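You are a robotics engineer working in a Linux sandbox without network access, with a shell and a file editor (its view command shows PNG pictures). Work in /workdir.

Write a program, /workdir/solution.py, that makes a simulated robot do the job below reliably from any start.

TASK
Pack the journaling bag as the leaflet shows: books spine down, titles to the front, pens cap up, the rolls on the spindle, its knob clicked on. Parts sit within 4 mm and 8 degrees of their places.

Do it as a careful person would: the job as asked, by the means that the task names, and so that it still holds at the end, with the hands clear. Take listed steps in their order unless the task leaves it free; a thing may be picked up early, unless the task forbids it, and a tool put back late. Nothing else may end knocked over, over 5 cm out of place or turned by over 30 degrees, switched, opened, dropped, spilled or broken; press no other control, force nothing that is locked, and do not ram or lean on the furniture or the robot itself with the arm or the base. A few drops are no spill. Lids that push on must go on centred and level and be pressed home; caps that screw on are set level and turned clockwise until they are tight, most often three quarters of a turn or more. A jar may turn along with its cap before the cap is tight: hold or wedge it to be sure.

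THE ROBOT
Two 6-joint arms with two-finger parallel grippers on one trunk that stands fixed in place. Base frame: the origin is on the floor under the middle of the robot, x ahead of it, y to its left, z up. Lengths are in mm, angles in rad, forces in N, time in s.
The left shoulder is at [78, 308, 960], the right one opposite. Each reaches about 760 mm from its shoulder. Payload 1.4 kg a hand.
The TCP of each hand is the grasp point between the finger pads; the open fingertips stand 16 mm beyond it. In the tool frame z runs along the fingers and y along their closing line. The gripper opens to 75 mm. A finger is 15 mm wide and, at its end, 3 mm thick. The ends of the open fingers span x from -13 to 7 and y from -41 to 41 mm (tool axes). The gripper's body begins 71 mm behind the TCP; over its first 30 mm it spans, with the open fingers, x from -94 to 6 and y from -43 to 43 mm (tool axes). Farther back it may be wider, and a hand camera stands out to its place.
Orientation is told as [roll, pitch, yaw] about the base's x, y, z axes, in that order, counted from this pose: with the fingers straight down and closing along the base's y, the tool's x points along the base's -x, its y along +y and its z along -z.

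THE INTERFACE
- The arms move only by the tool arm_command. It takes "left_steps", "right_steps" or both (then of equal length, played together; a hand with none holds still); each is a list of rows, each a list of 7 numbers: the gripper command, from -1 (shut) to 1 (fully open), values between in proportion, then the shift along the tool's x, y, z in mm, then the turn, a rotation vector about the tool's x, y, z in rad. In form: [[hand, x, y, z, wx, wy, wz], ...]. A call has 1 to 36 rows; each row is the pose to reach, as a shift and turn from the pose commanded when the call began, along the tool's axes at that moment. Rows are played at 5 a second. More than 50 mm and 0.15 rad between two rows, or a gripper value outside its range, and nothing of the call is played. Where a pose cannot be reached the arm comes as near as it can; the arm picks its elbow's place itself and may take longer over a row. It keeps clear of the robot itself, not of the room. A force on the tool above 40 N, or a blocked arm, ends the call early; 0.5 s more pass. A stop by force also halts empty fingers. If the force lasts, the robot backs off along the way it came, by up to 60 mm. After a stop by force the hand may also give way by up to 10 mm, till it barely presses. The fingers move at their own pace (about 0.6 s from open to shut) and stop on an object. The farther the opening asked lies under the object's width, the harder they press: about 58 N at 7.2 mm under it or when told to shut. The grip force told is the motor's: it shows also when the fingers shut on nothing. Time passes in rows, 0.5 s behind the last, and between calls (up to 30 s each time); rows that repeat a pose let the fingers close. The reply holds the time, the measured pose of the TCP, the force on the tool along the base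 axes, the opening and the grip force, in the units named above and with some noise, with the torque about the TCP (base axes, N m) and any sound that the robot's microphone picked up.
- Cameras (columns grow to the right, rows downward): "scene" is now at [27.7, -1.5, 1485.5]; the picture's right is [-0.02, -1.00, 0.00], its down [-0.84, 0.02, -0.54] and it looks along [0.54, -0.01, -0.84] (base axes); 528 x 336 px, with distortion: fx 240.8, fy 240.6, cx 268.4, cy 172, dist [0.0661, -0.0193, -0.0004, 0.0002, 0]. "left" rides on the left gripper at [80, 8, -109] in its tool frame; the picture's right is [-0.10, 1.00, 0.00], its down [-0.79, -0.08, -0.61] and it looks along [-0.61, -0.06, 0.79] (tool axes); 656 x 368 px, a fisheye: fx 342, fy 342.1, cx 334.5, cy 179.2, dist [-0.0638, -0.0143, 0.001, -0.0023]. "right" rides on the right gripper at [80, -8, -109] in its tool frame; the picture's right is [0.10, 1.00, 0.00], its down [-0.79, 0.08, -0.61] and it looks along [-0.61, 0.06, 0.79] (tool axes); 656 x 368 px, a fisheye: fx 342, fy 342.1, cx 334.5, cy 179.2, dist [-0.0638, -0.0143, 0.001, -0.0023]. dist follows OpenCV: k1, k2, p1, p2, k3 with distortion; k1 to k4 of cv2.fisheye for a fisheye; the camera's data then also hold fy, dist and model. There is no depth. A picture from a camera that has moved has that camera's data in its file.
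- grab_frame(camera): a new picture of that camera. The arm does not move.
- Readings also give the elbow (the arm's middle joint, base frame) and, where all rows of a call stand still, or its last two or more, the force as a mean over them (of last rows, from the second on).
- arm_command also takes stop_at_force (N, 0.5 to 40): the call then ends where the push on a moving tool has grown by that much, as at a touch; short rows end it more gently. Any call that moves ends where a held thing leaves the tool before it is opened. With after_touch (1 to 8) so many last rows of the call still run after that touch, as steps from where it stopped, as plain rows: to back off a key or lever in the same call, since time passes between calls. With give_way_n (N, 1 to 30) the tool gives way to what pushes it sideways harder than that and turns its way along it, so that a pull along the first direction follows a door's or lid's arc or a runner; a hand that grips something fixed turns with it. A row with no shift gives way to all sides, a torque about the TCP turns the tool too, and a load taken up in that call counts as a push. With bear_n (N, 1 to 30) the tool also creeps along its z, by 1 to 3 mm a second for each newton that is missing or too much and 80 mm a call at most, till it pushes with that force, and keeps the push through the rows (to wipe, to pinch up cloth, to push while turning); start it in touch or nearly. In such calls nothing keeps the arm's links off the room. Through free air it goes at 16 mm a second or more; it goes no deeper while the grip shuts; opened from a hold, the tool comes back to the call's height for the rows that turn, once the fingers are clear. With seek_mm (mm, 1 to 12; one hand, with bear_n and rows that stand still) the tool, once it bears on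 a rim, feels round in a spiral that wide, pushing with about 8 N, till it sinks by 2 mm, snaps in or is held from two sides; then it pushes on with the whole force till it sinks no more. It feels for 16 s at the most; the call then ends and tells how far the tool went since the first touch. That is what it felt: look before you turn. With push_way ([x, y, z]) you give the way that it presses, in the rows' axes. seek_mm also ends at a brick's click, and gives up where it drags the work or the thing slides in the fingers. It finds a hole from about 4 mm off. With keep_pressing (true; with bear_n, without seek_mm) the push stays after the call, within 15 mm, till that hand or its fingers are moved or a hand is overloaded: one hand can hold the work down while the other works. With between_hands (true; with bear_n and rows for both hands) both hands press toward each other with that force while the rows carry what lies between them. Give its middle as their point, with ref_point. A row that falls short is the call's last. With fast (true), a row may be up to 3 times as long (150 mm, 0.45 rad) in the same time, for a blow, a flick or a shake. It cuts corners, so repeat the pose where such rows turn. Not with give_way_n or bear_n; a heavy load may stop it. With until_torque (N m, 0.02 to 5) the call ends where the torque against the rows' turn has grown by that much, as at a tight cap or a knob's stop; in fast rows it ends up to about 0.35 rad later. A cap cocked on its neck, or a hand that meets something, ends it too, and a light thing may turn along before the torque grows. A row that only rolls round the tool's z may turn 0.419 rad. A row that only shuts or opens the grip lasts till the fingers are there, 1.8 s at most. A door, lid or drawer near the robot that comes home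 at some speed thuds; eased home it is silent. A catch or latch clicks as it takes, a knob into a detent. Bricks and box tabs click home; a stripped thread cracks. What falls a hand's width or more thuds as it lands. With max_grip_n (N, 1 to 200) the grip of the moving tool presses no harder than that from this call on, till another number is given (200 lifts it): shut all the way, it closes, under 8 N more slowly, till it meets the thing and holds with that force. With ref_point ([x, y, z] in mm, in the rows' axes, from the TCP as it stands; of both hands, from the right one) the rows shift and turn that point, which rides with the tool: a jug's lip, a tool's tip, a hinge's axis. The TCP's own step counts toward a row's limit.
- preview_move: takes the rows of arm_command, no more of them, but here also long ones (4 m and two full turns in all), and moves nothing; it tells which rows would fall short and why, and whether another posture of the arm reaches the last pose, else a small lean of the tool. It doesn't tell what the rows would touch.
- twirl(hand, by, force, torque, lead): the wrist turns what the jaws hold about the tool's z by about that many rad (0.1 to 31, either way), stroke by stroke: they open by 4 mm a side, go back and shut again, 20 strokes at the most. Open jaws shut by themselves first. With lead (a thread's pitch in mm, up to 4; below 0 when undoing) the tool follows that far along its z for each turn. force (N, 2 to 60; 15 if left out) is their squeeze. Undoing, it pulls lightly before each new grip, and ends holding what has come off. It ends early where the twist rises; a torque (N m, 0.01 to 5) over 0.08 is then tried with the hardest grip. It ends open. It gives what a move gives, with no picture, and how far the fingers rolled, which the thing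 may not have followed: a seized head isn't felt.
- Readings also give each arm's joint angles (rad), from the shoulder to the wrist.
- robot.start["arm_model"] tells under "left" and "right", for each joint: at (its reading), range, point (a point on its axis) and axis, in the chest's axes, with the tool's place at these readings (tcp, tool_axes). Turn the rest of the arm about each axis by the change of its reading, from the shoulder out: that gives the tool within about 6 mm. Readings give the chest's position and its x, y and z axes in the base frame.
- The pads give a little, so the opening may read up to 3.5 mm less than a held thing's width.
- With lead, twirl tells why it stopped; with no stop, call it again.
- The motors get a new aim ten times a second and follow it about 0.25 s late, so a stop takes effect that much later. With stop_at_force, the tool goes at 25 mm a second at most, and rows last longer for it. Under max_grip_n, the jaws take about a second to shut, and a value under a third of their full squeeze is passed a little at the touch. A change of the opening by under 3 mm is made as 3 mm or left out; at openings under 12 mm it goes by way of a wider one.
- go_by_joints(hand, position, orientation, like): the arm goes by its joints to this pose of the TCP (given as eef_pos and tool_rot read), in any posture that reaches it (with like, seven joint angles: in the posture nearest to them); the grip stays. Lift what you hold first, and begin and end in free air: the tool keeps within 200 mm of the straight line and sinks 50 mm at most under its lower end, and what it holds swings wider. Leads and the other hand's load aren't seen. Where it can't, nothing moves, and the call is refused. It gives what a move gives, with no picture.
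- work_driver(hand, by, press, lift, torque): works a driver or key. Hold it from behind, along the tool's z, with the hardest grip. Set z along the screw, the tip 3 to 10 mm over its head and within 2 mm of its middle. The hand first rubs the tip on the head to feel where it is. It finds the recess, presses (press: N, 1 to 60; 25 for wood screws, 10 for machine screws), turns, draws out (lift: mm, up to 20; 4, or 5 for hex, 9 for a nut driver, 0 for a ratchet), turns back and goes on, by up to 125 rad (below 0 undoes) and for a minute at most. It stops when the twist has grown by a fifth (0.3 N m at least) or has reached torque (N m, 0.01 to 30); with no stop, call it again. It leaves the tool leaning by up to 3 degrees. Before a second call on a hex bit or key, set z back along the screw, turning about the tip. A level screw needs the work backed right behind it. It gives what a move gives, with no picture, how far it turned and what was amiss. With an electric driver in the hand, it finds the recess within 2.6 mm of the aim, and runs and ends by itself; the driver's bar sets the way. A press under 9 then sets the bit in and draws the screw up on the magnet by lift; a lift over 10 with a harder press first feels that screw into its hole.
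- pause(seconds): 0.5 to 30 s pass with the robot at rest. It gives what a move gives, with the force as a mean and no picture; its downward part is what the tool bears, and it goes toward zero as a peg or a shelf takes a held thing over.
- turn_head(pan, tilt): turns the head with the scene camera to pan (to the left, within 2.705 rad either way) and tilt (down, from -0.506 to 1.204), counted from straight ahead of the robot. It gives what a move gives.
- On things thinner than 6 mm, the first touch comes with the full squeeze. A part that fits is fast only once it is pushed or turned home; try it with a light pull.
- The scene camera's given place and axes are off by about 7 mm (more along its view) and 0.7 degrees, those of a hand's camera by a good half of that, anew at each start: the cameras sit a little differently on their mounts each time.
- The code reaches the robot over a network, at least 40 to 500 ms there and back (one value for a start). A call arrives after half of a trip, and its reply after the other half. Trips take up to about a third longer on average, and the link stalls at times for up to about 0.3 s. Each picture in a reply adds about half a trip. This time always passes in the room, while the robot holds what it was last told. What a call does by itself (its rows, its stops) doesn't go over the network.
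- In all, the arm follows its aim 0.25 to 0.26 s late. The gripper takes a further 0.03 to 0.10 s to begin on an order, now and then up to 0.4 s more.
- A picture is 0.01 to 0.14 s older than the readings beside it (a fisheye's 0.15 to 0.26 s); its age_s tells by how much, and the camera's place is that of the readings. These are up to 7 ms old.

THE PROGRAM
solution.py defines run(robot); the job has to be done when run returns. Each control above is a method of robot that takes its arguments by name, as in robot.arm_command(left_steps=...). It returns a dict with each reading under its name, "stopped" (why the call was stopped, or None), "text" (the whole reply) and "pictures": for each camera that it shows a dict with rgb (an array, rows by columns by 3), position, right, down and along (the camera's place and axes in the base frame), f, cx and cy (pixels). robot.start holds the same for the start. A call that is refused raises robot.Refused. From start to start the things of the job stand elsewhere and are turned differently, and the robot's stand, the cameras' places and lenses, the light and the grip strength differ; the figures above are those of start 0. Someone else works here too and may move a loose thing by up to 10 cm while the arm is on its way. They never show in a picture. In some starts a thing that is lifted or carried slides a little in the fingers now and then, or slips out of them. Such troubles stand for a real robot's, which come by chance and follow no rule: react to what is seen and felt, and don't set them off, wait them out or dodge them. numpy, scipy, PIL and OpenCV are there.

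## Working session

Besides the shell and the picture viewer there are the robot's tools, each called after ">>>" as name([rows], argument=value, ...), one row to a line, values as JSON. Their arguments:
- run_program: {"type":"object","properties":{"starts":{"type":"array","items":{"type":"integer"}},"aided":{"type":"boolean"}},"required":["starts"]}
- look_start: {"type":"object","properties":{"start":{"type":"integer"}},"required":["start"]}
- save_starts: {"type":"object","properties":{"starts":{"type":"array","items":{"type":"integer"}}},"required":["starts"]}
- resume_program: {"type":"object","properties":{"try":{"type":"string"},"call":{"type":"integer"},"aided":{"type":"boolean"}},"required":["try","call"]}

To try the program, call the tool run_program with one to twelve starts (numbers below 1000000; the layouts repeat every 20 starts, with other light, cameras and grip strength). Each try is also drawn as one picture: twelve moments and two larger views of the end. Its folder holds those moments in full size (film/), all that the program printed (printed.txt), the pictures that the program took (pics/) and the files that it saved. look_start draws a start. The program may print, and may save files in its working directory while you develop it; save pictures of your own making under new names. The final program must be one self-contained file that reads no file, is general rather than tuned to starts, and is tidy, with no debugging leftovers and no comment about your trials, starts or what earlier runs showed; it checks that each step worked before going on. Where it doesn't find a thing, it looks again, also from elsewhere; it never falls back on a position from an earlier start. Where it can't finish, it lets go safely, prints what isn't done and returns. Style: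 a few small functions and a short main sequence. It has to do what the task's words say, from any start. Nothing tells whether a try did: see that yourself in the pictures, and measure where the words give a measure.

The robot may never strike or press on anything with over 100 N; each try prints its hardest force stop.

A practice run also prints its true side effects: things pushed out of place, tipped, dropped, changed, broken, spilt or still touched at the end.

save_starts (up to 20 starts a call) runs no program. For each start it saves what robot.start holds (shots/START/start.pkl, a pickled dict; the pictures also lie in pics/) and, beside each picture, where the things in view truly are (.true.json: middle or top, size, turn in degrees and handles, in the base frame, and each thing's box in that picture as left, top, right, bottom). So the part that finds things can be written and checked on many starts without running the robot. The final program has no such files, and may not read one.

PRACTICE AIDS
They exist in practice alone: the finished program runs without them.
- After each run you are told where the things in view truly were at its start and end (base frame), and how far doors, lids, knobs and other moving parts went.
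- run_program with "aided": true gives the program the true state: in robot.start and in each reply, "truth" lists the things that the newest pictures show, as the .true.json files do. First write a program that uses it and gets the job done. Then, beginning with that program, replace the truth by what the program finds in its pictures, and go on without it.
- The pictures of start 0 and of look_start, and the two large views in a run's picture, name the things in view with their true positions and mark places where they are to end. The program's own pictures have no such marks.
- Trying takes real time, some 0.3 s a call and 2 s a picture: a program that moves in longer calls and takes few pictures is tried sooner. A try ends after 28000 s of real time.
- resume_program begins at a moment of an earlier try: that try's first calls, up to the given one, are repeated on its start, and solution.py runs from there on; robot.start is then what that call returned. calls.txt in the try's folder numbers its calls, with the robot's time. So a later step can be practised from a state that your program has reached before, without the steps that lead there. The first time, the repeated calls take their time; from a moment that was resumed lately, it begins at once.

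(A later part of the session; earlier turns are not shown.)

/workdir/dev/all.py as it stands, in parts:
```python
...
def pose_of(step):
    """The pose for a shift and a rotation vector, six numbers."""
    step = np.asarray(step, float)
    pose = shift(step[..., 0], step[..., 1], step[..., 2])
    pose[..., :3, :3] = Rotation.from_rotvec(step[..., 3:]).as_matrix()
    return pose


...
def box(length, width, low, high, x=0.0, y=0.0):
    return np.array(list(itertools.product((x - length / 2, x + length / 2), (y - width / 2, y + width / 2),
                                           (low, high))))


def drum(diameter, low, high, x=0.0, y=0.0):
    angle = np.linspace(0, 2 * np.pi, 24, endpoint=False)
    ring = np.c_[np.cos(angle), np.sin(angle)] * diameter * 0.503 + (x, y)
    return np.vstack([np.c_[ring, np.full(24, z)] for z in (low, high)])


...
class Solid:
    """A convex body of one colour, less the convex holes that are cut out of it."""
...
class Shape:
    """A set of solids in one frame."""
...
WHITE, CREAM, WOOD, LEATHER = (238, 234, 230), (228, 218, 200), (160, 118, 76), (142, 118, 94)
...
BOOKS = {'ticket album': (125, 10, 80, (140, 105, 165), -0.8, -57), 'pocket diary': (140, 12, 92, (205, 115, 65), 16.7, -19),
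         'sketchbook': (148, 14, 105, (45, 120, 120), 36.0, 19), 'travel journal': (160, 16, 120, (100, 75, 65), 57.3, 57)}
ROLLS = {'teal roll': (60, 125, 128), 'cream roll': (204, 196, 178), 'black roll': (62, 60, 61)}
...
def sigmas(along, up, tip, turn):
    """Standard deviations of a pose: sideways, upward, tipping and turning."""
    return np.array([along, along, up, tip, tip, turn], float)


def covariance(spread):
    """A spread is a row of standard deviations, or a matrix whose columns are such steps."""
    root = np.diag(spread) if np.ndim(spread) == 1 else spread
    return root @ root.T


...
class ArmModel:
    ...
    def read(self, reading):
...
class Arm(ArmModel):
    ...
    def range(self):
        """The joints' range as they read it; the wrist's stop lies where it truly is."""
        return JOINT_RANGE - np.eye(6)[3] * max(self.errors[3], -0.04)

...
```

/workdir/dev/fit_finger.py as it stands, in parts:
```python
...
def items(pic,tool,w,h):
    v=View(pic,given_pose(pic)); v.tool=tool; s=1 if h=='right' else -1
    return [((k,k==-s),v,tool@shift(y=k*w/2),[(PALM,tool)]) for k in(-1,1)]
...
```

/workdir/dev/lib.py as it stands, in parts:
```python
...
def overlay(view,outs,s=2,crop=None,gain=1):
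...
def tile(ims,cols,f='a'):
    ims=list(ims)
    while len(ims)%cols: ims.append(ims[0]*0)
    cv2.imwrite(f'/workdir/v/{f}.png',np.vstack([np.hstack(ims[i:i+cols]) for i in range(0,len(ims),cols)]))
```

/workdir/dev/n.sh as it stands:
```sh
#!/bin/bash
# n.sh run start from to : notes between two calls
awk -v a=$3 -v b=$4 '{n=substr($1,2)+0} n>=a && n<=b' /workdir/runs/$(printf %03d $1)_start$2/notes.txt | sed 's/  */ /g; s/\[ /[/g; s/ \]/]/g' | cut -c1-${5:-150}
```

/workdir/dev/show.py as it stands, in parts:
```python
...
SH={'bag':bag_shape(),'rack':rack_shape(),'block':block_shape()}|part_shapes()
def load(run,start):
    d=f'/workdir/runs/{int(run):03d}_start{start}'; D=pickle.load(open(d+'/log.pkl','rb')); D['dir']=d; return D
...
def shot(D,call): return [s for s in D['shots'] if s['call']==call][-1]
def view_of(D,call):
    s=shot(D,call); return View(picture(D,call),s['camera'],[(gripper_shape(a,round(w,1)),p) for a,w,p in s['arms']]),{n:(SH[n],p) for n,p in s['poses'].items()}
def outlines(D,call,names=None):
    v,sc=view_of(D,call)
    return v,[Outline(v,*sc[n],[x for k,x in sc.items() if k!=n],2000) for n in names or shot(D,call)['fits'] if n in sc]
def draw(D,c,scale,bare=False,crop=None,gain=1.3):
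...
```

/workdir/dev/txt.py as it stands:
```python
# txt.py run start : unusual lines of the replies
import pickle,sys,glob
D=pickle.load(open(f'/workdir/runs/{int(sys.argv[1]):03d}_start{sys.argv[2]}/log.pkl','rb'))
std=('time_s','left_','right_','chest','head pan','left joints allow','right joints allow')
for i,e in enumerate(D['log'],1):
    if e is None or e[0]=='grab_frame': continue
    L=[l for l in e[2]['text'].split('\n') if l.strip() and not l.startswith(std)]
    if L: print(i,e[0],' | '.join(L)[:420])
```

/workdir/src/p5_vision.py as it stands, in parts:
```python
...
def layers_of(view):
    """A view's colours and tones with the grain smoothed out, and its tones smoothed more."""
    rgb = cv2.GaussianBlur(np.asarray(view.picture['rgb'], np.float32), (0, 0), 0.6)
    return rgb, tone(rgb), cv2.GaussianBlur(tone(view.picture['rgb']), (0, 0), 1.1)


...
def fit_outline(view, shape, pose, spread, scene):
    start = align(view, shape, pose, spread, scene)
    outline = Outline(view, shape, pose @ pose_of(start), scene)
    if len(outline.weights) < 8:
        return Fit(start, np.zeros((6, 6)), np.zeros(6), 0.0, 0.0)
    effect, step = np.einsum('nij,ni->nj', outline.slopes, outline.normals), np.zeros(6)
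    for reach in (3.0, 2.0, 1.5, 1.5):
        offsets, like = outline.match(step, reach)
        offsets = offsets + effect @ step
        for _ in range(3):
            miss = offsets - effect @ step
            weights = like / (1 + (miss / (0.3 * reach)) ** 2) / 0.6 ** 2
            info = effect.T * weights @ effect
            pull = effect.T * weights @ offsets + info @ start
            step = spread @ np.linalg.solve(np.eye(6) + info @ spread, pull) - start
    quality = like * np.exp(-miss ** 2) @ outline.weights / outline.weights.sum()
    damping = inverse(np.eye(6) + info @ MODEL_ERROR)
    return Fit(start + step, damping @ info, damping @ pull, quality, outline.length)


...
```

View /workdir/v/a.png

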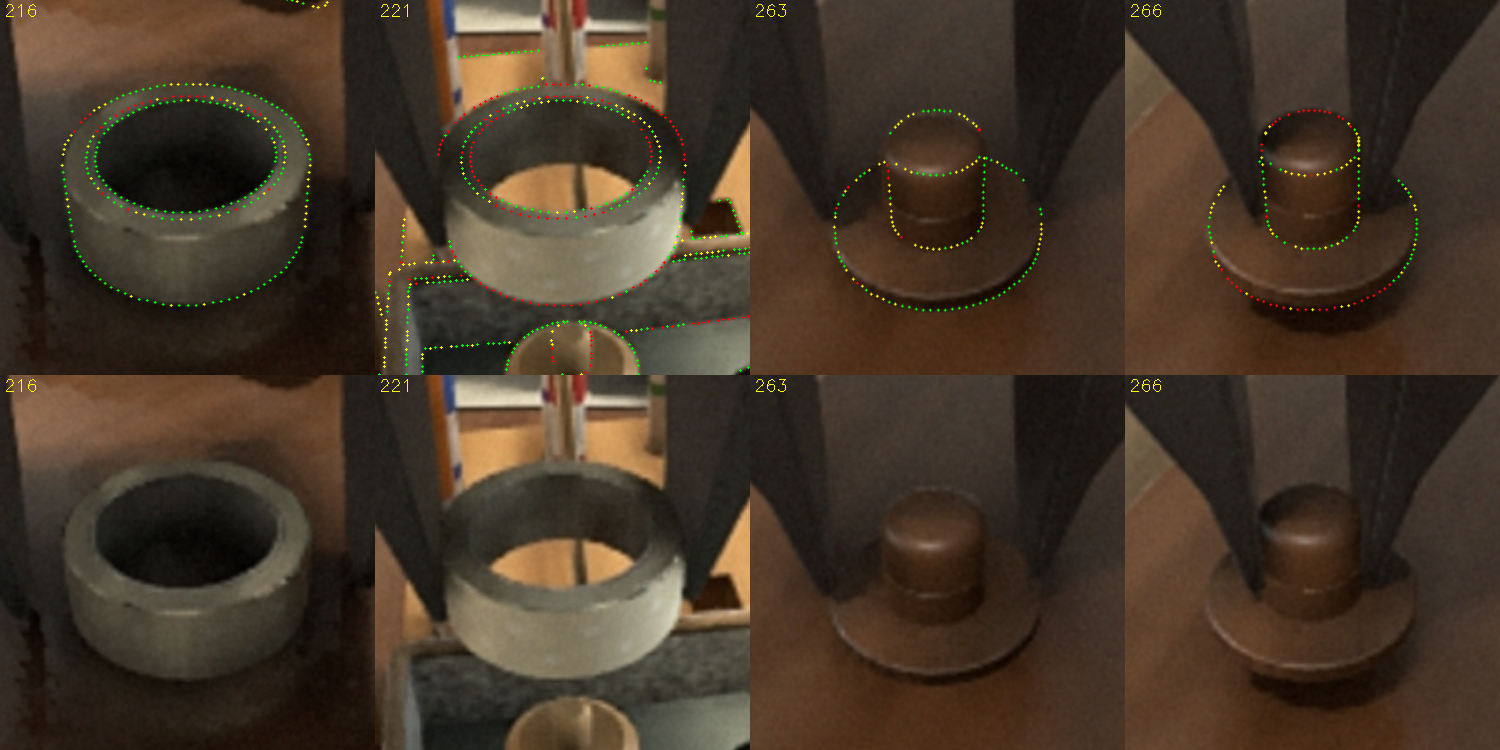

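```bash
cd /workdir/dev; for s in 33 37 38 40 43 36; do echo == $s; ./n.sh 16 $s 0 70 | grep -E "appraise . 28" | cut -c1-48 | paste - - - ; done; ./n.sh 16 33 78 95; echo; ./n.sh 16 40 55 90 135
```

```text
== 33
== 37
== 38
== 40
== 43
== 36
[79] look l bag:0.62/2753/0.2 block:0.51/142/0.5 ticket:0.38>0.42/677/2.1 correc:0.51/196/0.3 peg st:0.55/231/0.3
[79] PACKED ticket album [-0.4 0.1 0.7] [-0.7 -0.8]
[79] ===== pocket diary
[79] PLAN pocket diary left 3.4 w12 [-3.1 -0. 90.4] [0.4 -0. -0.9] bag [-45. 16.7]
[81] look l bag:0.44/843/2.7 rack:0.52/562/1.5 block:0.44>0.48/106/1.9 pocket:0.32/661/2.2 peg st:0.37>0.43/67/2.0
[83] look l bag:0.41/436/2.0 rack:0.54/788/0.9 block:0.31>0.40/78/2.1 pocket:0.32/849/0.6
[86] look l bag:0.38/390/1.2 rack:0.56/645/0.7 block:0.44/70/1.1 pocket:0.33/855/0.6
[89] look l bag:0.37>0.42/436/1.9 rack:0.59/619/0.6 pocket:0.29/898/1.5 peg st:0.49/131/0.7
[89] MISHAP the pocket diary is not where it was
[90] slide 60 [0.8 -0.3 62.5] [0.7 0.6 -2.]

[55] look r bag:0.64/79/1.3 block:0.50/594/2.1 peg st:0.53/221/1.1 ink pa:0.53/182/0.6
[55] found teal roll [560.6 238.5] 12.0
[55] found cream roll [416.5 231.5] -0.0
[55] found black roll [530.1 363.6] 2.0
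[55] MISSING knob [0. 0.] 0.0
[55] found correction roller [398.6 -145.2] 98.0
[55] found peg stamp [608.9 -445.5] 58.0
[55] found ink pad [495.8 -512.1] 122.0
[55] ===== ticket album
[55] PLAN ticket album right 1.4 w10 [27.4 0. 73.4] [-0.4 0. -0.9] bag [-45. -0.8]
[57] look r rack:0.40/415/3.3 ticket:0.41>0.45/695/5.0 teal r:0.32/82/2.0 cream :0.53/180/3.1
[59] look r rack:0.51/699/1.6 ticket:0.36>0.40/849/3.7
[62] look r rack:0.56/400/0.6 ticket:0.42>0.45/814/5.3 teal r:0.28/62/1.3 cream :0.55/233/0.4
[62] taken 9.1 [1.6 0.1 -0.2 -0.1 2. 0.]
[62] insertion cost 0.0 gap 0
[64] look r bag:0.62/2384/2.8 ticket:0.47/793/3.1 correc:0.54/233/4.7
[65] move [-3. 0. 9. 1.] [1. -1.] [1.3 8.] xyz [1.8 3.3 7.5] deg [7.6 0.9 -0.6] F [2.9 0.5 0.4]
[66] look r bag:0.67/2563/1.2 ticket:0.45/831/0.7 correc:0.52/280/0.4
[67] move [-3. 0. -7. 1.] [1. -1.] [1.3 8.] xyz [-1.3 2.6 -5.1] deg [8.3 1.3 -0.] F [-0.5 -0.7 0.1]
[68] move [2.9 0. -11. 0.] [1. -1.] [1.3 8.] xyz [-0.6 0.4 -8.4] deg [0.9 0.2 0.5] F [-2.7 -0.4 -1.2]
[69] move [0. 0. -14. 0.] [1. -1.] [1.3 8.] xyz [-0.3 1.2 -11.6] deg [0.5 0.1 0.3] F [-3.1 -0.5 -0.2]
[69] ENTER ticket album True
[70] slide -45 [1.3 0.5 -38.4] [1.5 -0.1 2.8]
[70] SINK ticket album True xyz [-1.1 2. -38.1] deg [0.7 0.6 0.2] F [1.5 -0.1 2.8]
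[73] look r bag:0.63/2716/0.6 rack:0.41>0.46/70/2.1 ticket:0.45/753/5.7 correc:0.56/228/0.4
[73] PLAN ticket album right 0.9 w10 [2.1 -0. 73.7] [-0.3 0. -1.] bag [-45. -0.8]
[75] look r bag:0.66/2385/0.9 rack:0.49/121/0.5 ticket:0.46/661/2.5 black :0.54/60/3.6 correc:0.53/217/0.5
[77] look r bag:0.64/3128/1.0 ticket:0.47/856/4.1 correc:0.53/222/0.3
[80] look r bag:0.66/2512/0.4 ticket:0.55/635/1.5 black :0.53/65/0.2 correc:0.54/233/0.1
[80] taken 9.1 [2. 0.2 -0.6 -0.1 0.4 -0.]
[80] insertion cost 0.1 gap 0
[82] look r bag:0.64/2373/3.0 ticket:0.49>0.53/694/2.1 black :0.28>0.35/68/5.0 correc:0.53/220/0.3
[83] move [-3. 0. 9. 1.] [-1. -1.] [1.3 8.] xyz [3. 0.8 7.9] deg [7.8 -1.1 -0.4] F [2.9 2. -0.2]
[84] look r bag:0.65/2476/1.0 ticket:0.52/737/2.1 black :0.44/87/5.6 correc:0.51/275/0.3
[85] move [-3. 0. -7. 1.] [-1. -1.] [1.3 8.] xyz [1.7 4.1 2.7] deg [8.6 -1. -0.1] F [-0.4 -1.1 4.]
[86] move [4.6 0. -11. 0.] [-1. -1.] [1.3 8.] xyz [-2.1 -0.3 -8.2] deg [0.9 -1. 0.] F [-2.8 -1.4 -0.8]
[87] move [0. 0. -14. 0.] [-1. -1.] [1.3 8.] xyz [0.5 0.7 -11.4] deg [0.3 -0.2 0.1] F [-3.4 -0.9 -0.1]
[87] ENTER ticket album True
[88] slide -45 [0.3 0.3 -38.2] [3.2 1.5 6.1]
[88] SINK ticket album True xyz [-0.8 0.1 -38.2] deg [-0. 0.4 0.1] F [3.2 1.5 6.1]
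```

```bash
cd /workdir/dev; export OMP_NUM_THREADS=1; ./n.sh 16 40 89 112 135; python txt.py 16 40 | head -5; python - <<'E'
from show import *
D=load(16,40); D2=load(16,33)
tile([draw(D,66,1),draw(D,73,1),draw(D,91,1),draw(D2,89,1)],2)
E
```

```text
[91] look r bag:0.67/2537/1.4 rack:0.49>0.53/99/0.7 ticket:0.57/676/5.4 black :0.41>0.46/62/3.4 correc:0.51/240/0.2
[91] PLAN ticket album right 0.9 w10 [2.1 -0. 73.7] [-0.3 0. -1.] bag [-45. -0.8]
[93] look r bag:0.66/2495/0.9 rack:0.47/106/0.3 ticket:0.50>0.54/586/1.4 black :0.47/82/3.0 correc:0.52/238/0.1
[95] look r bag:0.66/3186/0.6 rack:0.37/61/2.1 ticket:0.42>0.53/1017/6.0 correc:0.52/232/0.2
[97] TEXT stopped in row 5 (right hand): the held thing left the tool; the commanded pose is now the measured one
[97] STOPPED stopped in row 5 (right hand): the held thing left the tool; the commanded pose is now the measured one
[97] MISHAP the right arm was stopped
[99] slide 60 [-0.6 -0.4 56.2] [4.4 1.4 1.1]
[101] look r bag:0.56/1253/1.4 rack:0.42/630/1.4 teal r:0.20>0.23/86/5.0 cream :0.53/97/0.2 black :0.47/120/0.8 correc:0.28>0.39/90/1.4
[103] look r bag:0.59/3417/2.1 rack:0.48/303/0.2 block:0.51/183/0.5 teal r:0.24>0.34/107/7.8 correc:0.46/189/1.0
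[105] look r bag:0.56/2770/1.6 rack:0.41/209/1.2 block:0.27>0.43/143/2.1 cream :0.44/153/1.8 correc:0.52/194/0.2
[107] look r bag:0.57/1417/1.6 rack:0.47/972/1.5 block:0.53/255/3.4 teal r:0.33>0.37/312/4.3 cream :0.51/318/1.0 black :0.49/79/1.1 cor
[107] MISSING ticket album [526.1 -107.8] -91.0
[109] look r block:0.37/558/2.1 peg st:0.49/120/1.1 ink pa:0.47/185/0.9
[112] look l rack:0.37/120/0.7 teal r:0.30>0.40/350/3.5 black :0.43/311/2.1
97 arm_command stopped in row 5 (right hand): the held thing left the tool; the commanded pose is now the measured one
237 arm_command heard: thud
```

View /workdir/v/a.png

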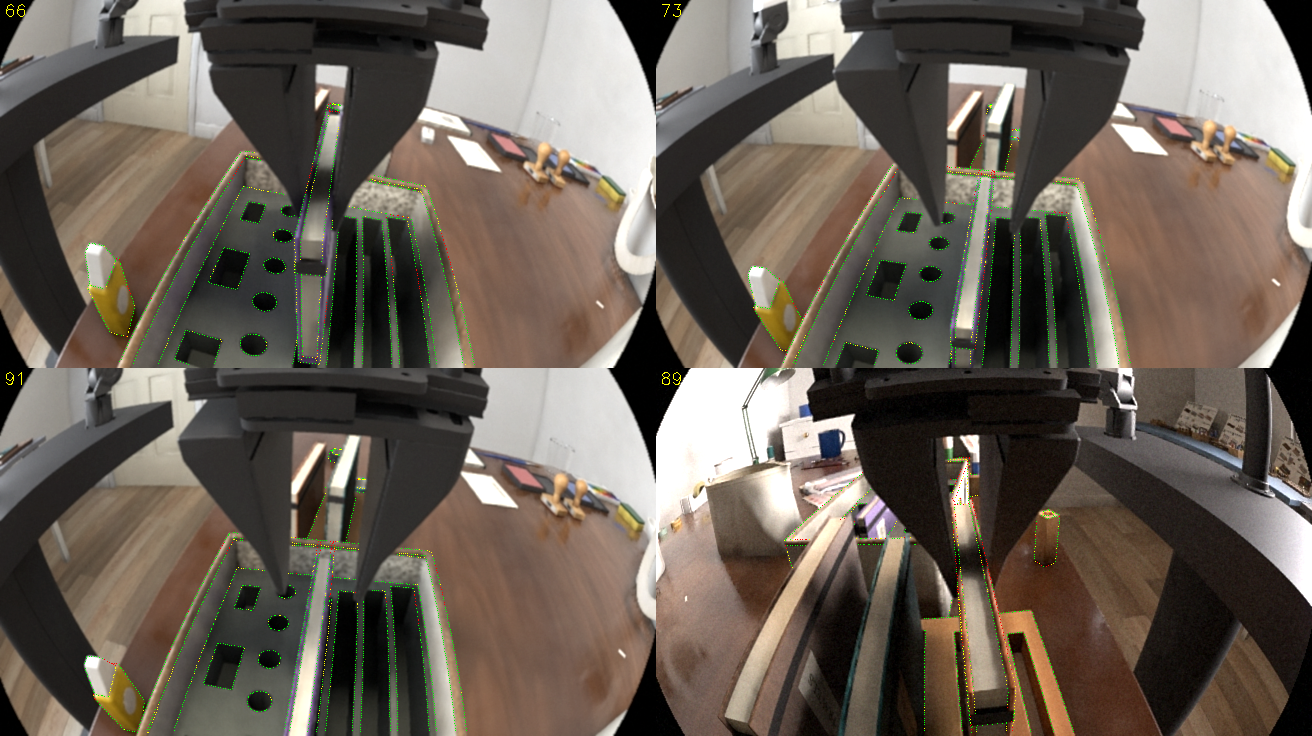

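```bash
cd /workdir/dev; ./n.sh 16 40 113 321 150 | grep -vE "move|slide" | awk '/look/{ if (match($0,/bag:[^ ]*/)) printf "%s%s %s ", $1, $3, substr($0,RSTART+4,RLENGTH-4); else printf "%s%s - ", $1,$3; next} {print ""; print}' | grep -v '^$' | cut -c1-420 | grep -vE "ENTER|SINK|insertion|taken|MISSING" | head -70
```

```text
[114]l 0.45/2190/2.6 [117]r 0.59/1396/1.1 [119]r 0.59/2476/0.9 [123]l 0.46/540/2.5 [126]r 0.58/1183/2.5 [128]r 0.56/3730/0.4 [130]r - [132]r 0.54/3054/1.1 [135]l - 
[135] MISHAP the ticket album is not to be seen
[136] FAILED ticket album [571.1 -107. 789.5] [1.5 0.3]
[136] ===== pocket diary
[136] PLAN pocket diary right 2.3 w12 [32.1 -0. 84.9] [-0.5 0. -0.9] bag [-45. 16.7]
[139]r - 
[139] MISHAP the pocket diary is not where it was
[142]r 0.62/1042/1.3 
[142] PLAN pocket diary right 2.2 w12 [32.1 -0. 84.9] [-0.5 0. -0.9] bag [-45. 16.7]
[144]r - 
[144] MISHAP the pocket diary is not where it was
[147]r 0.61/1056/1.3 
[147] PLAN pocket diary right 2.1 w12 [32.1 0. 84.9] [-0.5 0. -0.9] bag [-45. 16.7]
[149]r - 
[149] MISHAP the pocket diary is not where it was
[152]r 0.61/1050/1.1 
[152] PLAN pocket diary right 2.1 w12 [32.1 -0. 84.9] [-0.5 0. -0.9] bag [-45. 16.7]
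[154]r - 
[154] MISHAP the pocket diary is not where it was
[155] FAILED pocket diary [45. -35.4 -6.5] [0.2 0.1]
[155] ===== sketchbook
[155] PLAN sketchbook right 4.3 w14 [35.8 -0. 101.7] [-0.7 0. -0.7] bag [-45. 36.]
[157]r - [159]r 0.56/440/3.0 [162]r 0.57/437/1.4 [165]r 0.55/185/1.1 [168]r - 
[170]r 0.54/780/1.2 [172]r 0.55/1611/1.5 
[179]r 0.53/1471/1.1 
[179] PACKED sketchbook [0.2 0. 1.5] [-0.3 -0.4]
[179] ===== travel journal
[179] PLAN travel journal left 7.6 w16 [-7.4 -0. 109.1] [0.9 -0. -0.4] bag [-45. 57.3]
[182]l 0.32>0.36/345/2.6 [184]l 0.24>0.43/270/16.5 [187]l 0.36>0.39/257/8.5 [190]l 0.38/188/6.9 [193]l 0.33>0.36/276/2.4 
[195]l 0.00/0/0.0 
[195] MISHAP the bag is not where it was
[201]r 0.51/2120/13.6 
[204]l 0.00/0/0.0 
[204] MISHAP the bag is not where it was
[210]r 0.52/2331/13.5 
[212] MISHAP the left arm is held up
[214] MISHAP the left arm is held up
[215] FAILED travel journal [149.3 -58.4 35.8] [-0.2 -112.2]
[217] ===== teal roll
[217] PLAN teal roll left 8.3 w41 [0. -0. 19.] [-0. -0. -1.] rack [60. -38.5]
[220]l - [222]l - [225]l - [228]l - 
[229] MISHAP the left arm is held up
[231] MISHAP the left arm is held up
[233] MISHAP the left arm is held up
[235] MISHAP the left arm is held up
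[236] FAILED teal roll [-84.6 -31.8 -35.6] [109.1 -142.5]
[237] TEXT heard: thud
[238] ===== cream roll
[238] PLAN cream roll right 1.4 w41 [-2.4 -4.2 17.3] [0.3 0.5 -0.8] bag [85. 32.]
[242]r - [244]r - [247]r - 
[249]r 0.14>0.37/897/0.2 [251]r 0.31/1641/4.0 [253]r 0.32/1611/1.0 
[259]r 0.19>0.32/1559/3.6 
[259] PLAN cream roll right 2.2 w41 [-0.7 -0.7 18.9] [0.1 0.1 -1.] bag [85. 32.]
[261]r 0.45/1666/2.7 [263]r 0.36/2368/0.9 [266]r 0.36/2181/0.4 
[268]r 0.46/2495/0.8 [270]r 0.50/2717/0.4 [272]r 0.50/2795/0.7 
[277]r 0.46/2826/3.0 
[277] PLAN cream roll right 1.8 w41 [-1. -0.3 18.9] [0.1 0. -1.] bag [85. 32.]
[279]r 0.41/2083/0.6 [281]r 0.35/2221/0.8 [284]r 0.36/2204/1.7 [287]r 0.38/2438/0.5 [290]r 0.37/2244/0.3 
[291] MISHAP the right arm is held up
[294]r 0.49/2585/0.7 [296]r 0.49/2750/1.0 [298]r 0.49/2808/0.5 
[303]r 0.42>0.47/2903/3.5 
[303] FAILED cream roll [-0.9 0.9 -13.5] [0.6 -0.3]
[303] ===== black roll
[303] PLAN black roll left 7.4 w41 [-0. -0. 19.] [0. 0. -1.] rack [60. -38.5]
[306]l - [308]l - [311]l - 
[312] MISHAP the left arm is held up
[314] MISHAP the left arm is held up
[316] MISHAP the left arm is held up
[318] MISHAP the left arm is held up
[319] FAILED black roll [-84.3 -31.9 -68.4] [127.2 127.3]
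```

View /workdir/runs/016_start40/film.png

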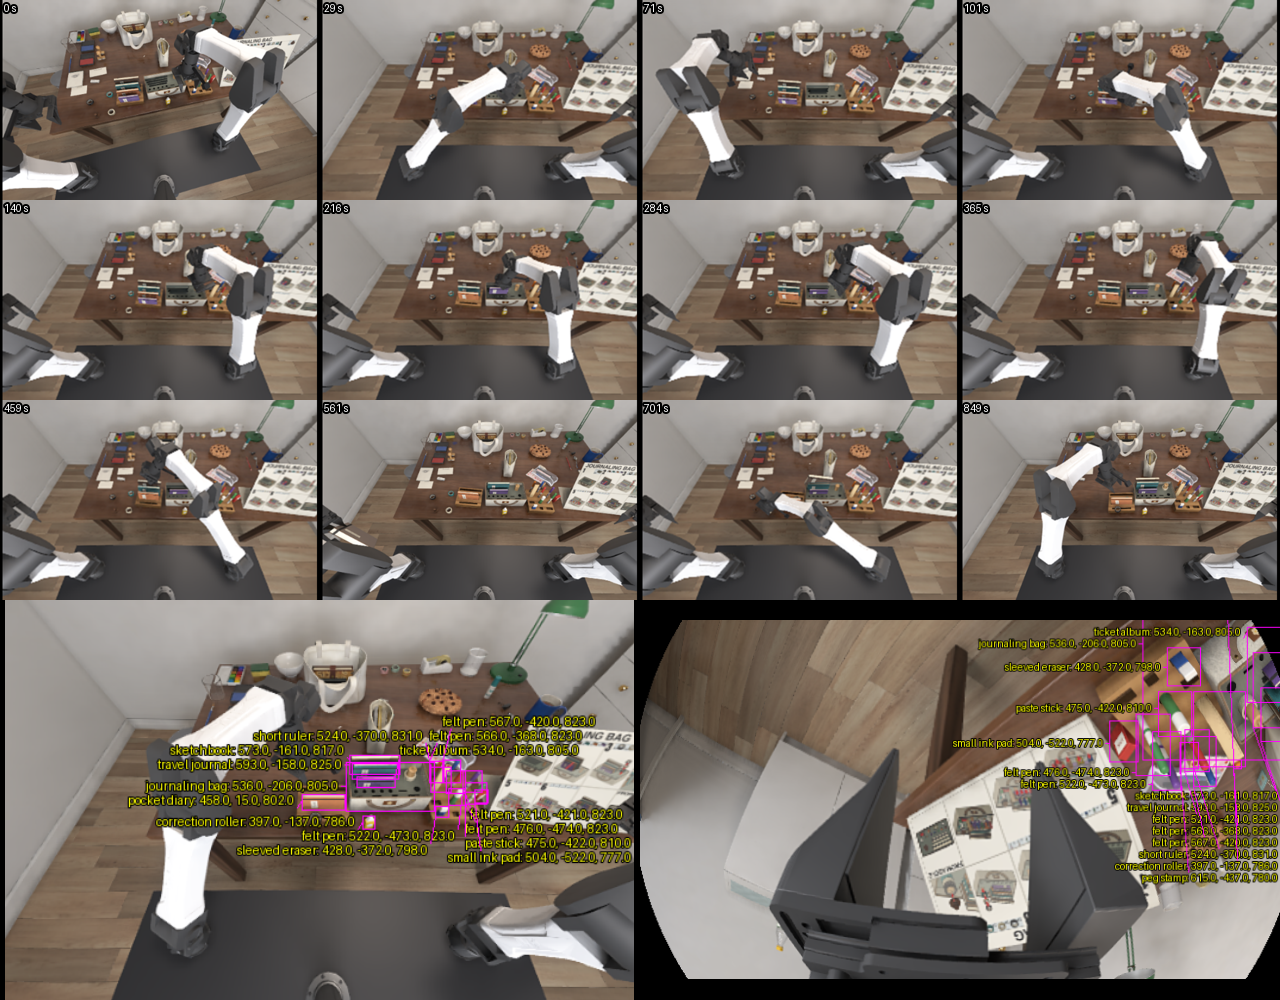

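```bash
cd /workdir/dev; export OMP_NUM_THREADS=1; ./n.sh 16 40 139 139; ./n.sh 16 40 211 214;  ./n.sh 16 38 100 217 140 | grep -E "MISHAP|PLAN|STOP|TEXT|sketch|taken" | head -32; python - <<'E'
from show import *
D=load(16,40); D2=load(16,38); cs=[s['call'] for s in D2['shots'] if 'sketchbook' in s['fits']]; print(cs)
tile([draw(D,139,.75),draw(D,195,.75)]+[draw(D2,c,.75) for c in cs[:7]],3)
E
```

```text
[139] look r rack:0.52/502/1.9 pocket:0.29>0.31/647/2.7 teal r:0.35>0.48/92/4.3 cream :0.58/285/0.2 black :0.42/163/4.4
[139] MISHAP the pocket diary is not where it was
[212] MISHAP the left arm is held up
[213] slide 60 [-7.7 3.5 48.1] [-1.5 0.7 -2.9]
[213] insertion cost 2.3 gap 10
[214] MISHAP the left arm is held up
[100] ===== sketchbook
[100] PLAN sketchbook left 4.8 w14 [-34.1 0. 102.9] [0.5 -0. -0.9] bag [-45. 36.]
[102] look l bag:0.56/869/1.1 rack:0.58/627/0.6 sketch:0.31/797/2.7 ink pa:0.51/89/0.5
[102] MISHAP the sketchbook is not where it was
[105] look l bag:0.58/491/0.9 rack:0.54/983/0.5 sketch:0.35/677/9.4
[105] PLAN sketchbook left 3.9 w14 [-4.9 0. 102.3] [0.6 -0. -0.8] bag [-45. 36.]
[107] look l bag:0.52/811/1.5 rack:0.55/383/0.5 sketch:0.41/495/8.4
[109] look l bag:0.54/169/0.8 rack:0.50/736/0.2 sketch:0.27>0.29/812/1.8
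[109] MISHAP the sketchbook is not where it was
[112] look l bag:0.60/474/0.9 rack:0.54/987/0.5 sketch:0.34/604/7.2
[112] PLAN sketchbook left 3.8 w14 [-4.9 0. 102.3] [0.6 -0. -0.8] bag [-45. 36.]
[114] look l bag:0.52/810/1.8 rack:0.55/373/0.6 sketch:0.33>0.38/502/10.2 ink pa:0.42/74/3.9
[116] look l bag:0.54/182/1.3 rack:0.48/760/0.4 sketch:0.30/722/2.0
[116] MISHAP the sketchbook is not where it was
[119] look l bag:0.57/477/0.9 rack:0.59/857/0.4 sketch:0.35/567/5.2
[119] PLAN sketchbook left 3.9 w14 [-4.9 0. 102.3] [0.6 -0. -0.8] bag [-45. 36.]
[121] look l bag:0.53/908/0.5 rack:0.56/376/0.4 sketch:0.39/475/5.9 ink pa:0.51/74/0.3
[123] look l bag:0.52/194/0.6 rack:0.49/673/0.5 sketch:0.28>0.30/762/2.9
[123] MISHAP the sketchbook is not where it was
[124] FAILED sketchbook [45.7 -15.7 -4.8] [0.6 -0.8]
[124] PLAN travel journal left 3.1 w16 [-35.2 0. 92.7] [0.3 -0. -1.] bag [-45. 57.3]
[131] taken 15.6 [-1.3 0.1 -1.3 0. 0.2 -0.1]
[141] MISHAP the left arm is held up
[142] PLAN teal roll left 2.3 w41 [-2.8 4.9 16.7] [0.4 -0.6 -0.7] bag [85. 32.]
[143] MISHAP the left arm is held up
[144] PLAN teal roll left 2.3 w41 [-2.8 4.9 16.7] [0.4 -0.6 -0.7] bag [85. 32.]
[151] taken 40.3 [-0.5 0.2 -0.8 0.1 0.1 0.2]
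[162] PLAN cream roll left 2.2 w41 [-1.5 -5.5 16.7] [0.2 0.7 -0.7] bag [85. 32.]
[169] taken 40.3 [1.6 -0.1 1.2 -0.1 1.2 -0.1]
[181] PLAN black roll left 2.2 w41 [-2.8 -4.9 16.7] [0.4 0.6 -0.7] bag [85. 32.]
[185] MISHAP the black roll is not where it was
[193] MISHAP the left arm is held up
[102, 105, 107, 109, 112, 114, 116, 119, 121, 123]
```

View /workdir/v/a.png

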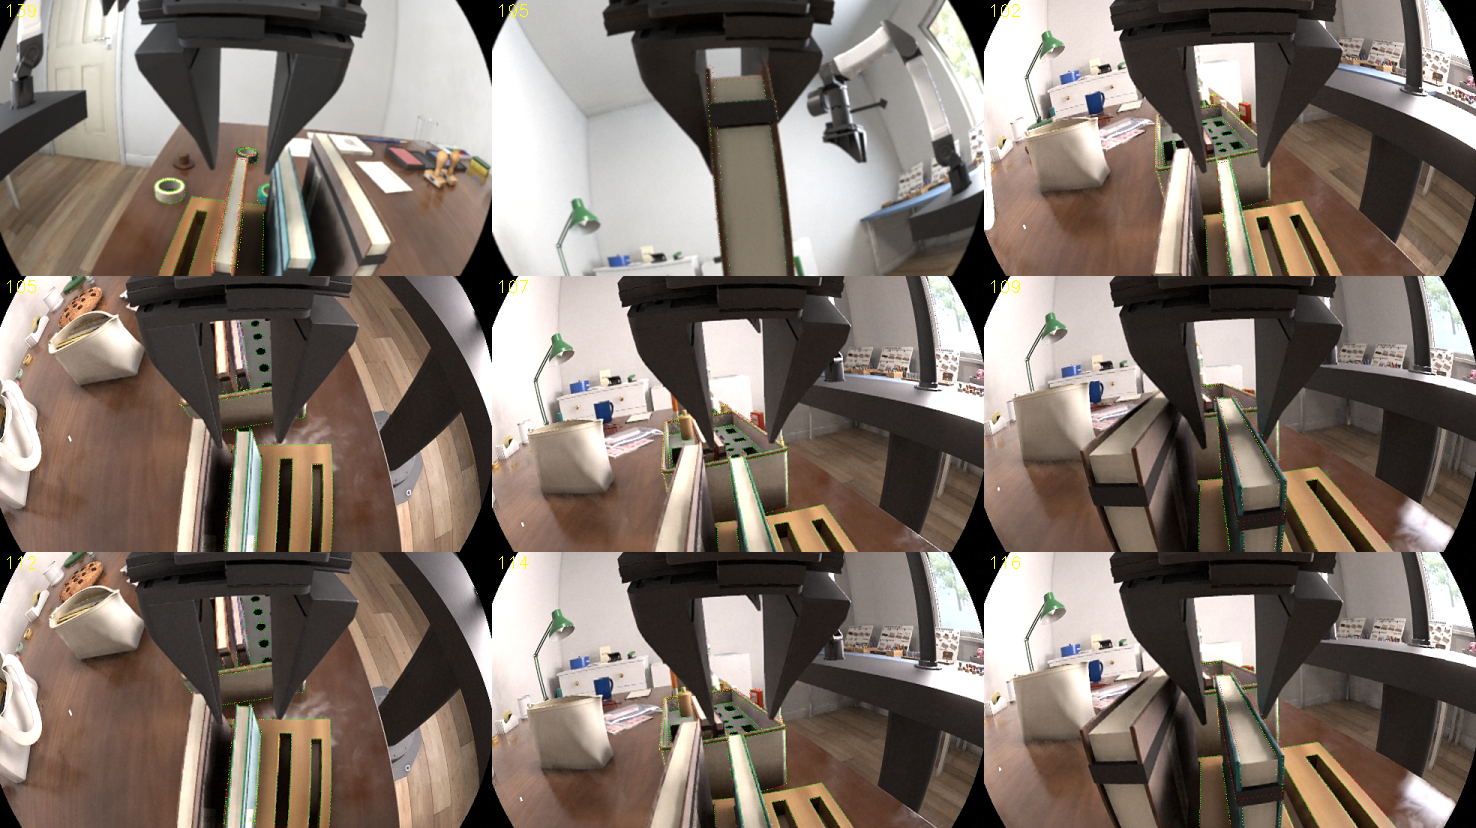

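```bash
cd /workdir/dev; export OMP_NUM_THREADS=1; python - <<'E'
from show import *
def zoom(D,c,at,w=130,s=4,bare=False):
    v,o=outlines(D,c,[n for n in shot(D,c)['fits'] if n in BOOKS]); return np.ascontiguousarray(overlay(v,[] if bare else o,s,((655-at[0],367-at[1]),w),1.3))
D=load(16,38); D2=load(16,33); D3=load(16,40)
L=[(D,116,(355,250)),(D2,89,(330,300)),(D3,139,(305,300))]
tile([zoom(*l) for l in L]+[zoom(*l,bare=True) for l in L],3)
E
```

```text
(no output)
```

View /workdir/v/a.png

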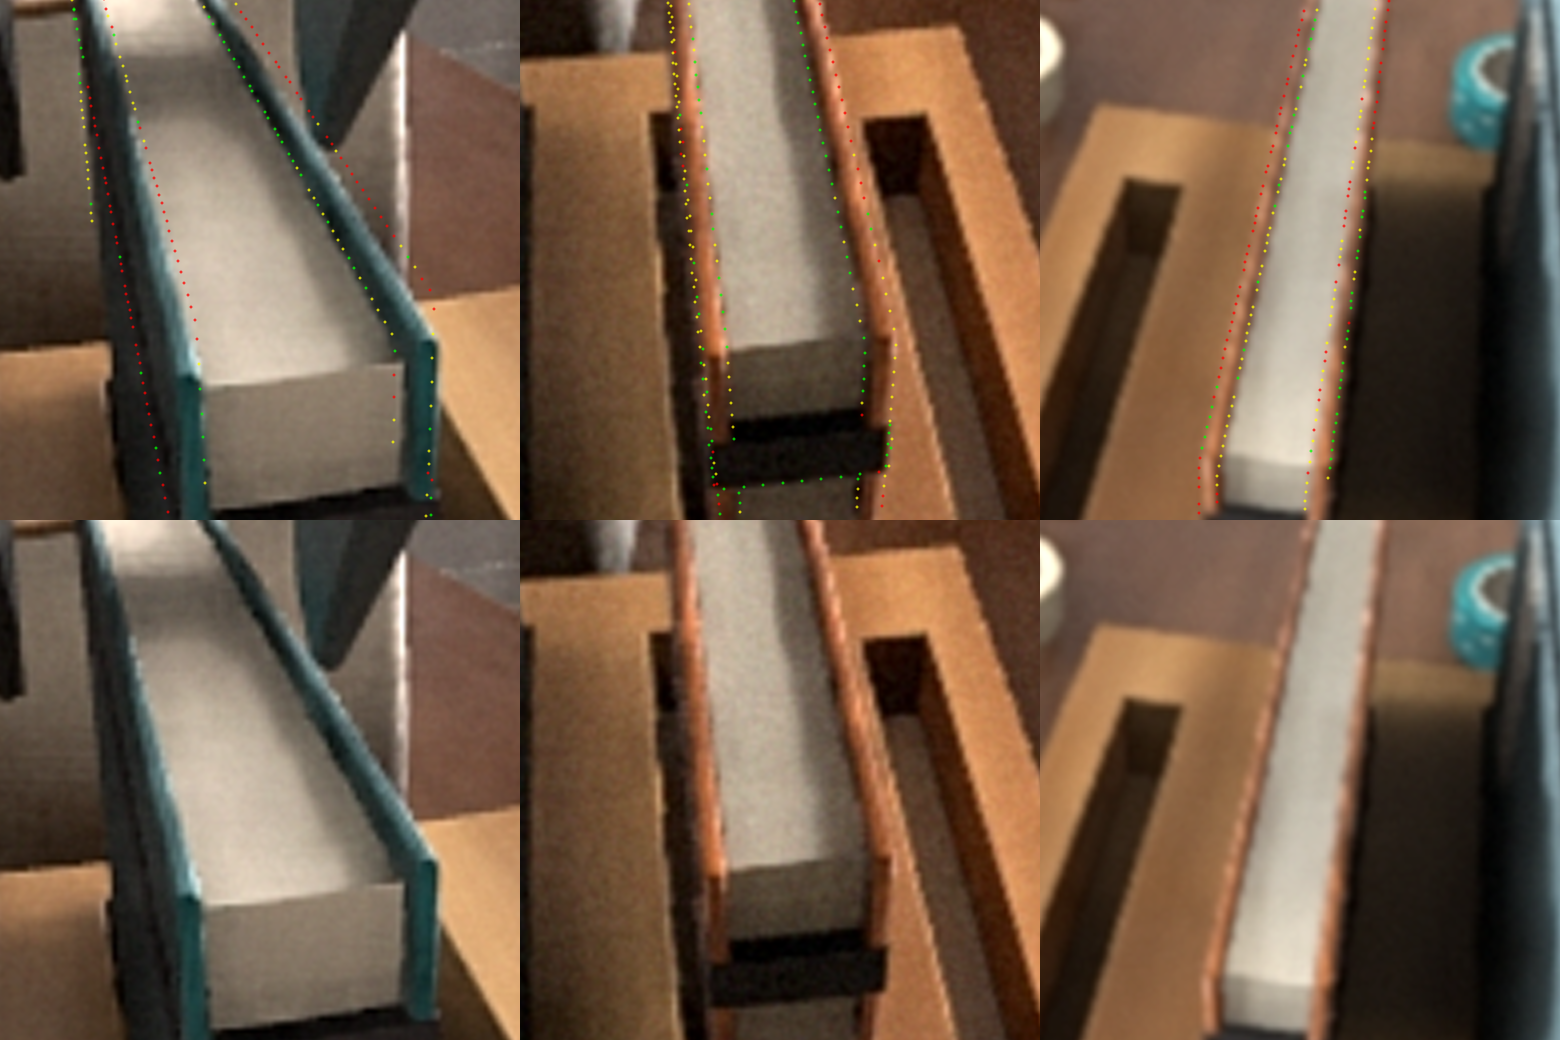

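```bash
cd /workdir/dev; export OMP_NUM_THREADS=1 OPENBLAS_NUM_THREADS=1
python - <<'E'
p='/workdir/src/p5_vision.py'; s=open(p).read()
s=s.replace("    quality = like * np.exp(-miss ** 2) @ outline.weights / outline.weights.sum()",
"    leeway = 0.8 + np.square(0.3 * view.focal[0] / outline.distance)\n    quality = like * np.exp(-miss ** 2 / leeway) @ outline.weights / outline.weights.sum()")
open(p,'w').write(s)
E
cat > pf.py <<'E'
# parametric shape fits on logged views
from show import *
import lib, functools
lib.layers_of=functools.lru_cache(maxsize=80)(lib.layers_of.__wrapped__)
def cases(runs,names,minlen=300,most=30,minq=0.25,seed=0):
    C=[]
    for r in runs:
        for d in sorted(glob.glob(f'/workdir/runs/{r:03d}_*')):
            D=load(r,d.split('start')[-1])
            C+=[(D,s['call'],n) for s in D['shots'] for n in names if n in s['fits'] and s['fits'][n][1]>minlen and s['fits'][n][0]>minq]
    out=[]
    for i in np.random.default_rng(seed).permutation(len(C))[:most]:
        D,c,n=C[i]; v,sc=view_of(D,c); out.append([v,n,sc[n][1],[x for k,x in sc.items() if k!=n]])
    return out
def score(C,make,p,update=False,spread=sigmas(.5,.5,.004,.004)):
    shapes={n:make(n,p) for n in {c[1] for c in C}}; Q=[]
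    for c in C:
        lib.RANDOM=np.random.default_rng(1); f=fit_outline(c[0],shapes[c[1]],c[2],covariance(spread),c[3]); Q.append(f.quality)
        if update: c[2]=c[2]@pose_of(f.step)
    return np.mean(Q)
def tune(C,make,p,steps,rounds=2):
    for r in range(rounds):
        score(C,make,p,True,sigmas(1.5,1.5,.01,.01)); best=score(C,make,p); print('start',f'{best:.3f}',flush=True)
        for k,st in steps.items():
            for sg in (1,-1):
                moved=False
                while True:
                    q={**p,k:round(p[k]+sg*st/(r+1),3)}
                    try: s=score(C,make,q)
                    except Exception: s=0
                    if s>best+0.001: best,p,moved=s,q,True
                    else: break
                if moved: break
        print(f'{best:.3f}',p,flush=True)
    return p
E
cat > s13.py <<'E'
from pf import *
def make(n,p):
    length,width,height,colour=BOOKS[n][:4]; length+=p['dl']; width+=p['dw']; height+=p['dh']; c=p['c']
    covers = [Solid(box(length, c, 0, height, 0, side * (width - c) / 2), colour) for side in (-1, 1)]
    top=height-p['pt']; pg=np.array(CREAM)*p['pg']
    return Shape(*covers, Solid(box(length, width - 2*c, 0, 2), colour),
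                 Solid(box(length - 2*p['pe'], width - 2*c, 2, top-.3), pg), Solid(box(length - 2*p['pe'], width - 2*c, top-.3, top), pg),
                 Solid(box(length + p['bo'], width + p['bo'], height - p['b0'], height - p['b1']), (55, 52, 50)),
                 Solid(box(22, 0.3, height * 0.2, height * 0.76, -length * 0.22, -width / 2), CREAM))
C=cases([16],list(BOOKS),most=36); print(score(C,lambda n,p:SH[n],{}))
tune(C,make,dict(dl=0,dw=-.4,dh=0,c=1.0,pt=3.5,pe=2.25,pg=1,bo=.4,b0=16,b1=11),dict(dw=.3,c=.3,pt=.6,pe=.6,dh=.6,dl=.8,pg=.15,bo=.3,b0=.6,b1=.6))
E
cat > s14.py <<'E'
from pf import *
def make(n,p):
    col=np.array(ROLLS[n]); D,h=p['D'],p['h']
    return Shape(Solid(drum(D, 0, h), col, Solid(drum(p['d1'], -0.01, h+.01), np.array(CREAM)*p['c1'])),
                 Solid(drum(p['d1'], 0, h), np.array(CREAM)*p['c1'], Solid(drum(p['d0'], -0.01, h+.01), np.array((160, 152, 148))*p['c0'])))
def make2(n,p):
    col=np.array(ROLLS[n]); D,h=p['D'],p['h']
    return Shape(Solid(drum(D, 0, h), col, Solid(drum(p['d0'], -0.01, h+.01), np.array((160, 152, 148))*p['c0'])))
for n in ROLLS:
    C=cases([16],[n],most=16); print(n,score(C,lambda n,p:SH[n],{}))
    tune(C,make,dict(D=41,h=15,d1=33,d0=30,c1=1,c0=1),dict(D=.4,h=.4,d1=.6,d0=.5,c1=.2,c0=.2),1)
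    tune(C,make2,dict(D=41,h=15,d0=30,c0=1),dict(D=.4,h=.4,d0=.5,c0=.2),1)
E
(timeout 570 python s13.py > /tmp/a.txt 2>&1 & timeout 570 python s14.py > /tmp/b.txt 2>&1; wait); cat /tmp/a.txt /tmp/b.txt
```

```text
0.46092794047857855
start 0.487
0.493 {'dl': 0, 'dw': -0.7, 'dh': 0, 'c': 1.0, 'pt': 2.9, 'pe': 2.25, 'pg': 1, 'bo': 0.4, 'b0': 16, 'b1': 11}
start 0.499
0.499 {'dl': 0, 'dw': -0.7, 'dh': 0, 'c': 1.0, 'pt': 2.9, 'pe': 2.25, 'pg': 1, 'bo': 0.4, 'b0': 16, 'b1': 11}
teal roll 0.6140586631015691
start 0.617
0.619 {'D': 41, 'h': 15, 'd1': 33, 'd0': 30, 'c1': 1, 'c0': 1.2}
start 0.563
0.592 {'D': 41.4, 'h': 14.6, 'd0': 30, 'c0': 0.4}
cream roll 0.46996427155976045
start 0.473
0.551 {'D': 41, 'h': 14.6, 'd1': 30.6, 'd0': 30.5, 'c1': 1, 'c0': 0.8}
start 0.528
0.544 {'D': 41, 'h': 14.6, 'd0': 30, 'c0': 0.6}
black roll 0.6040325124340847
start 0.607
0.651 {'D': 41.4, 'h': 14.6, 'd1': 33, 'd0': 30, 'c1': 0.8, 'c0': 1.8}
start 0.416
0.490 {'D': 41, 'h': 14.6, 'd0': 29.5, 'c0': 0.4}
```

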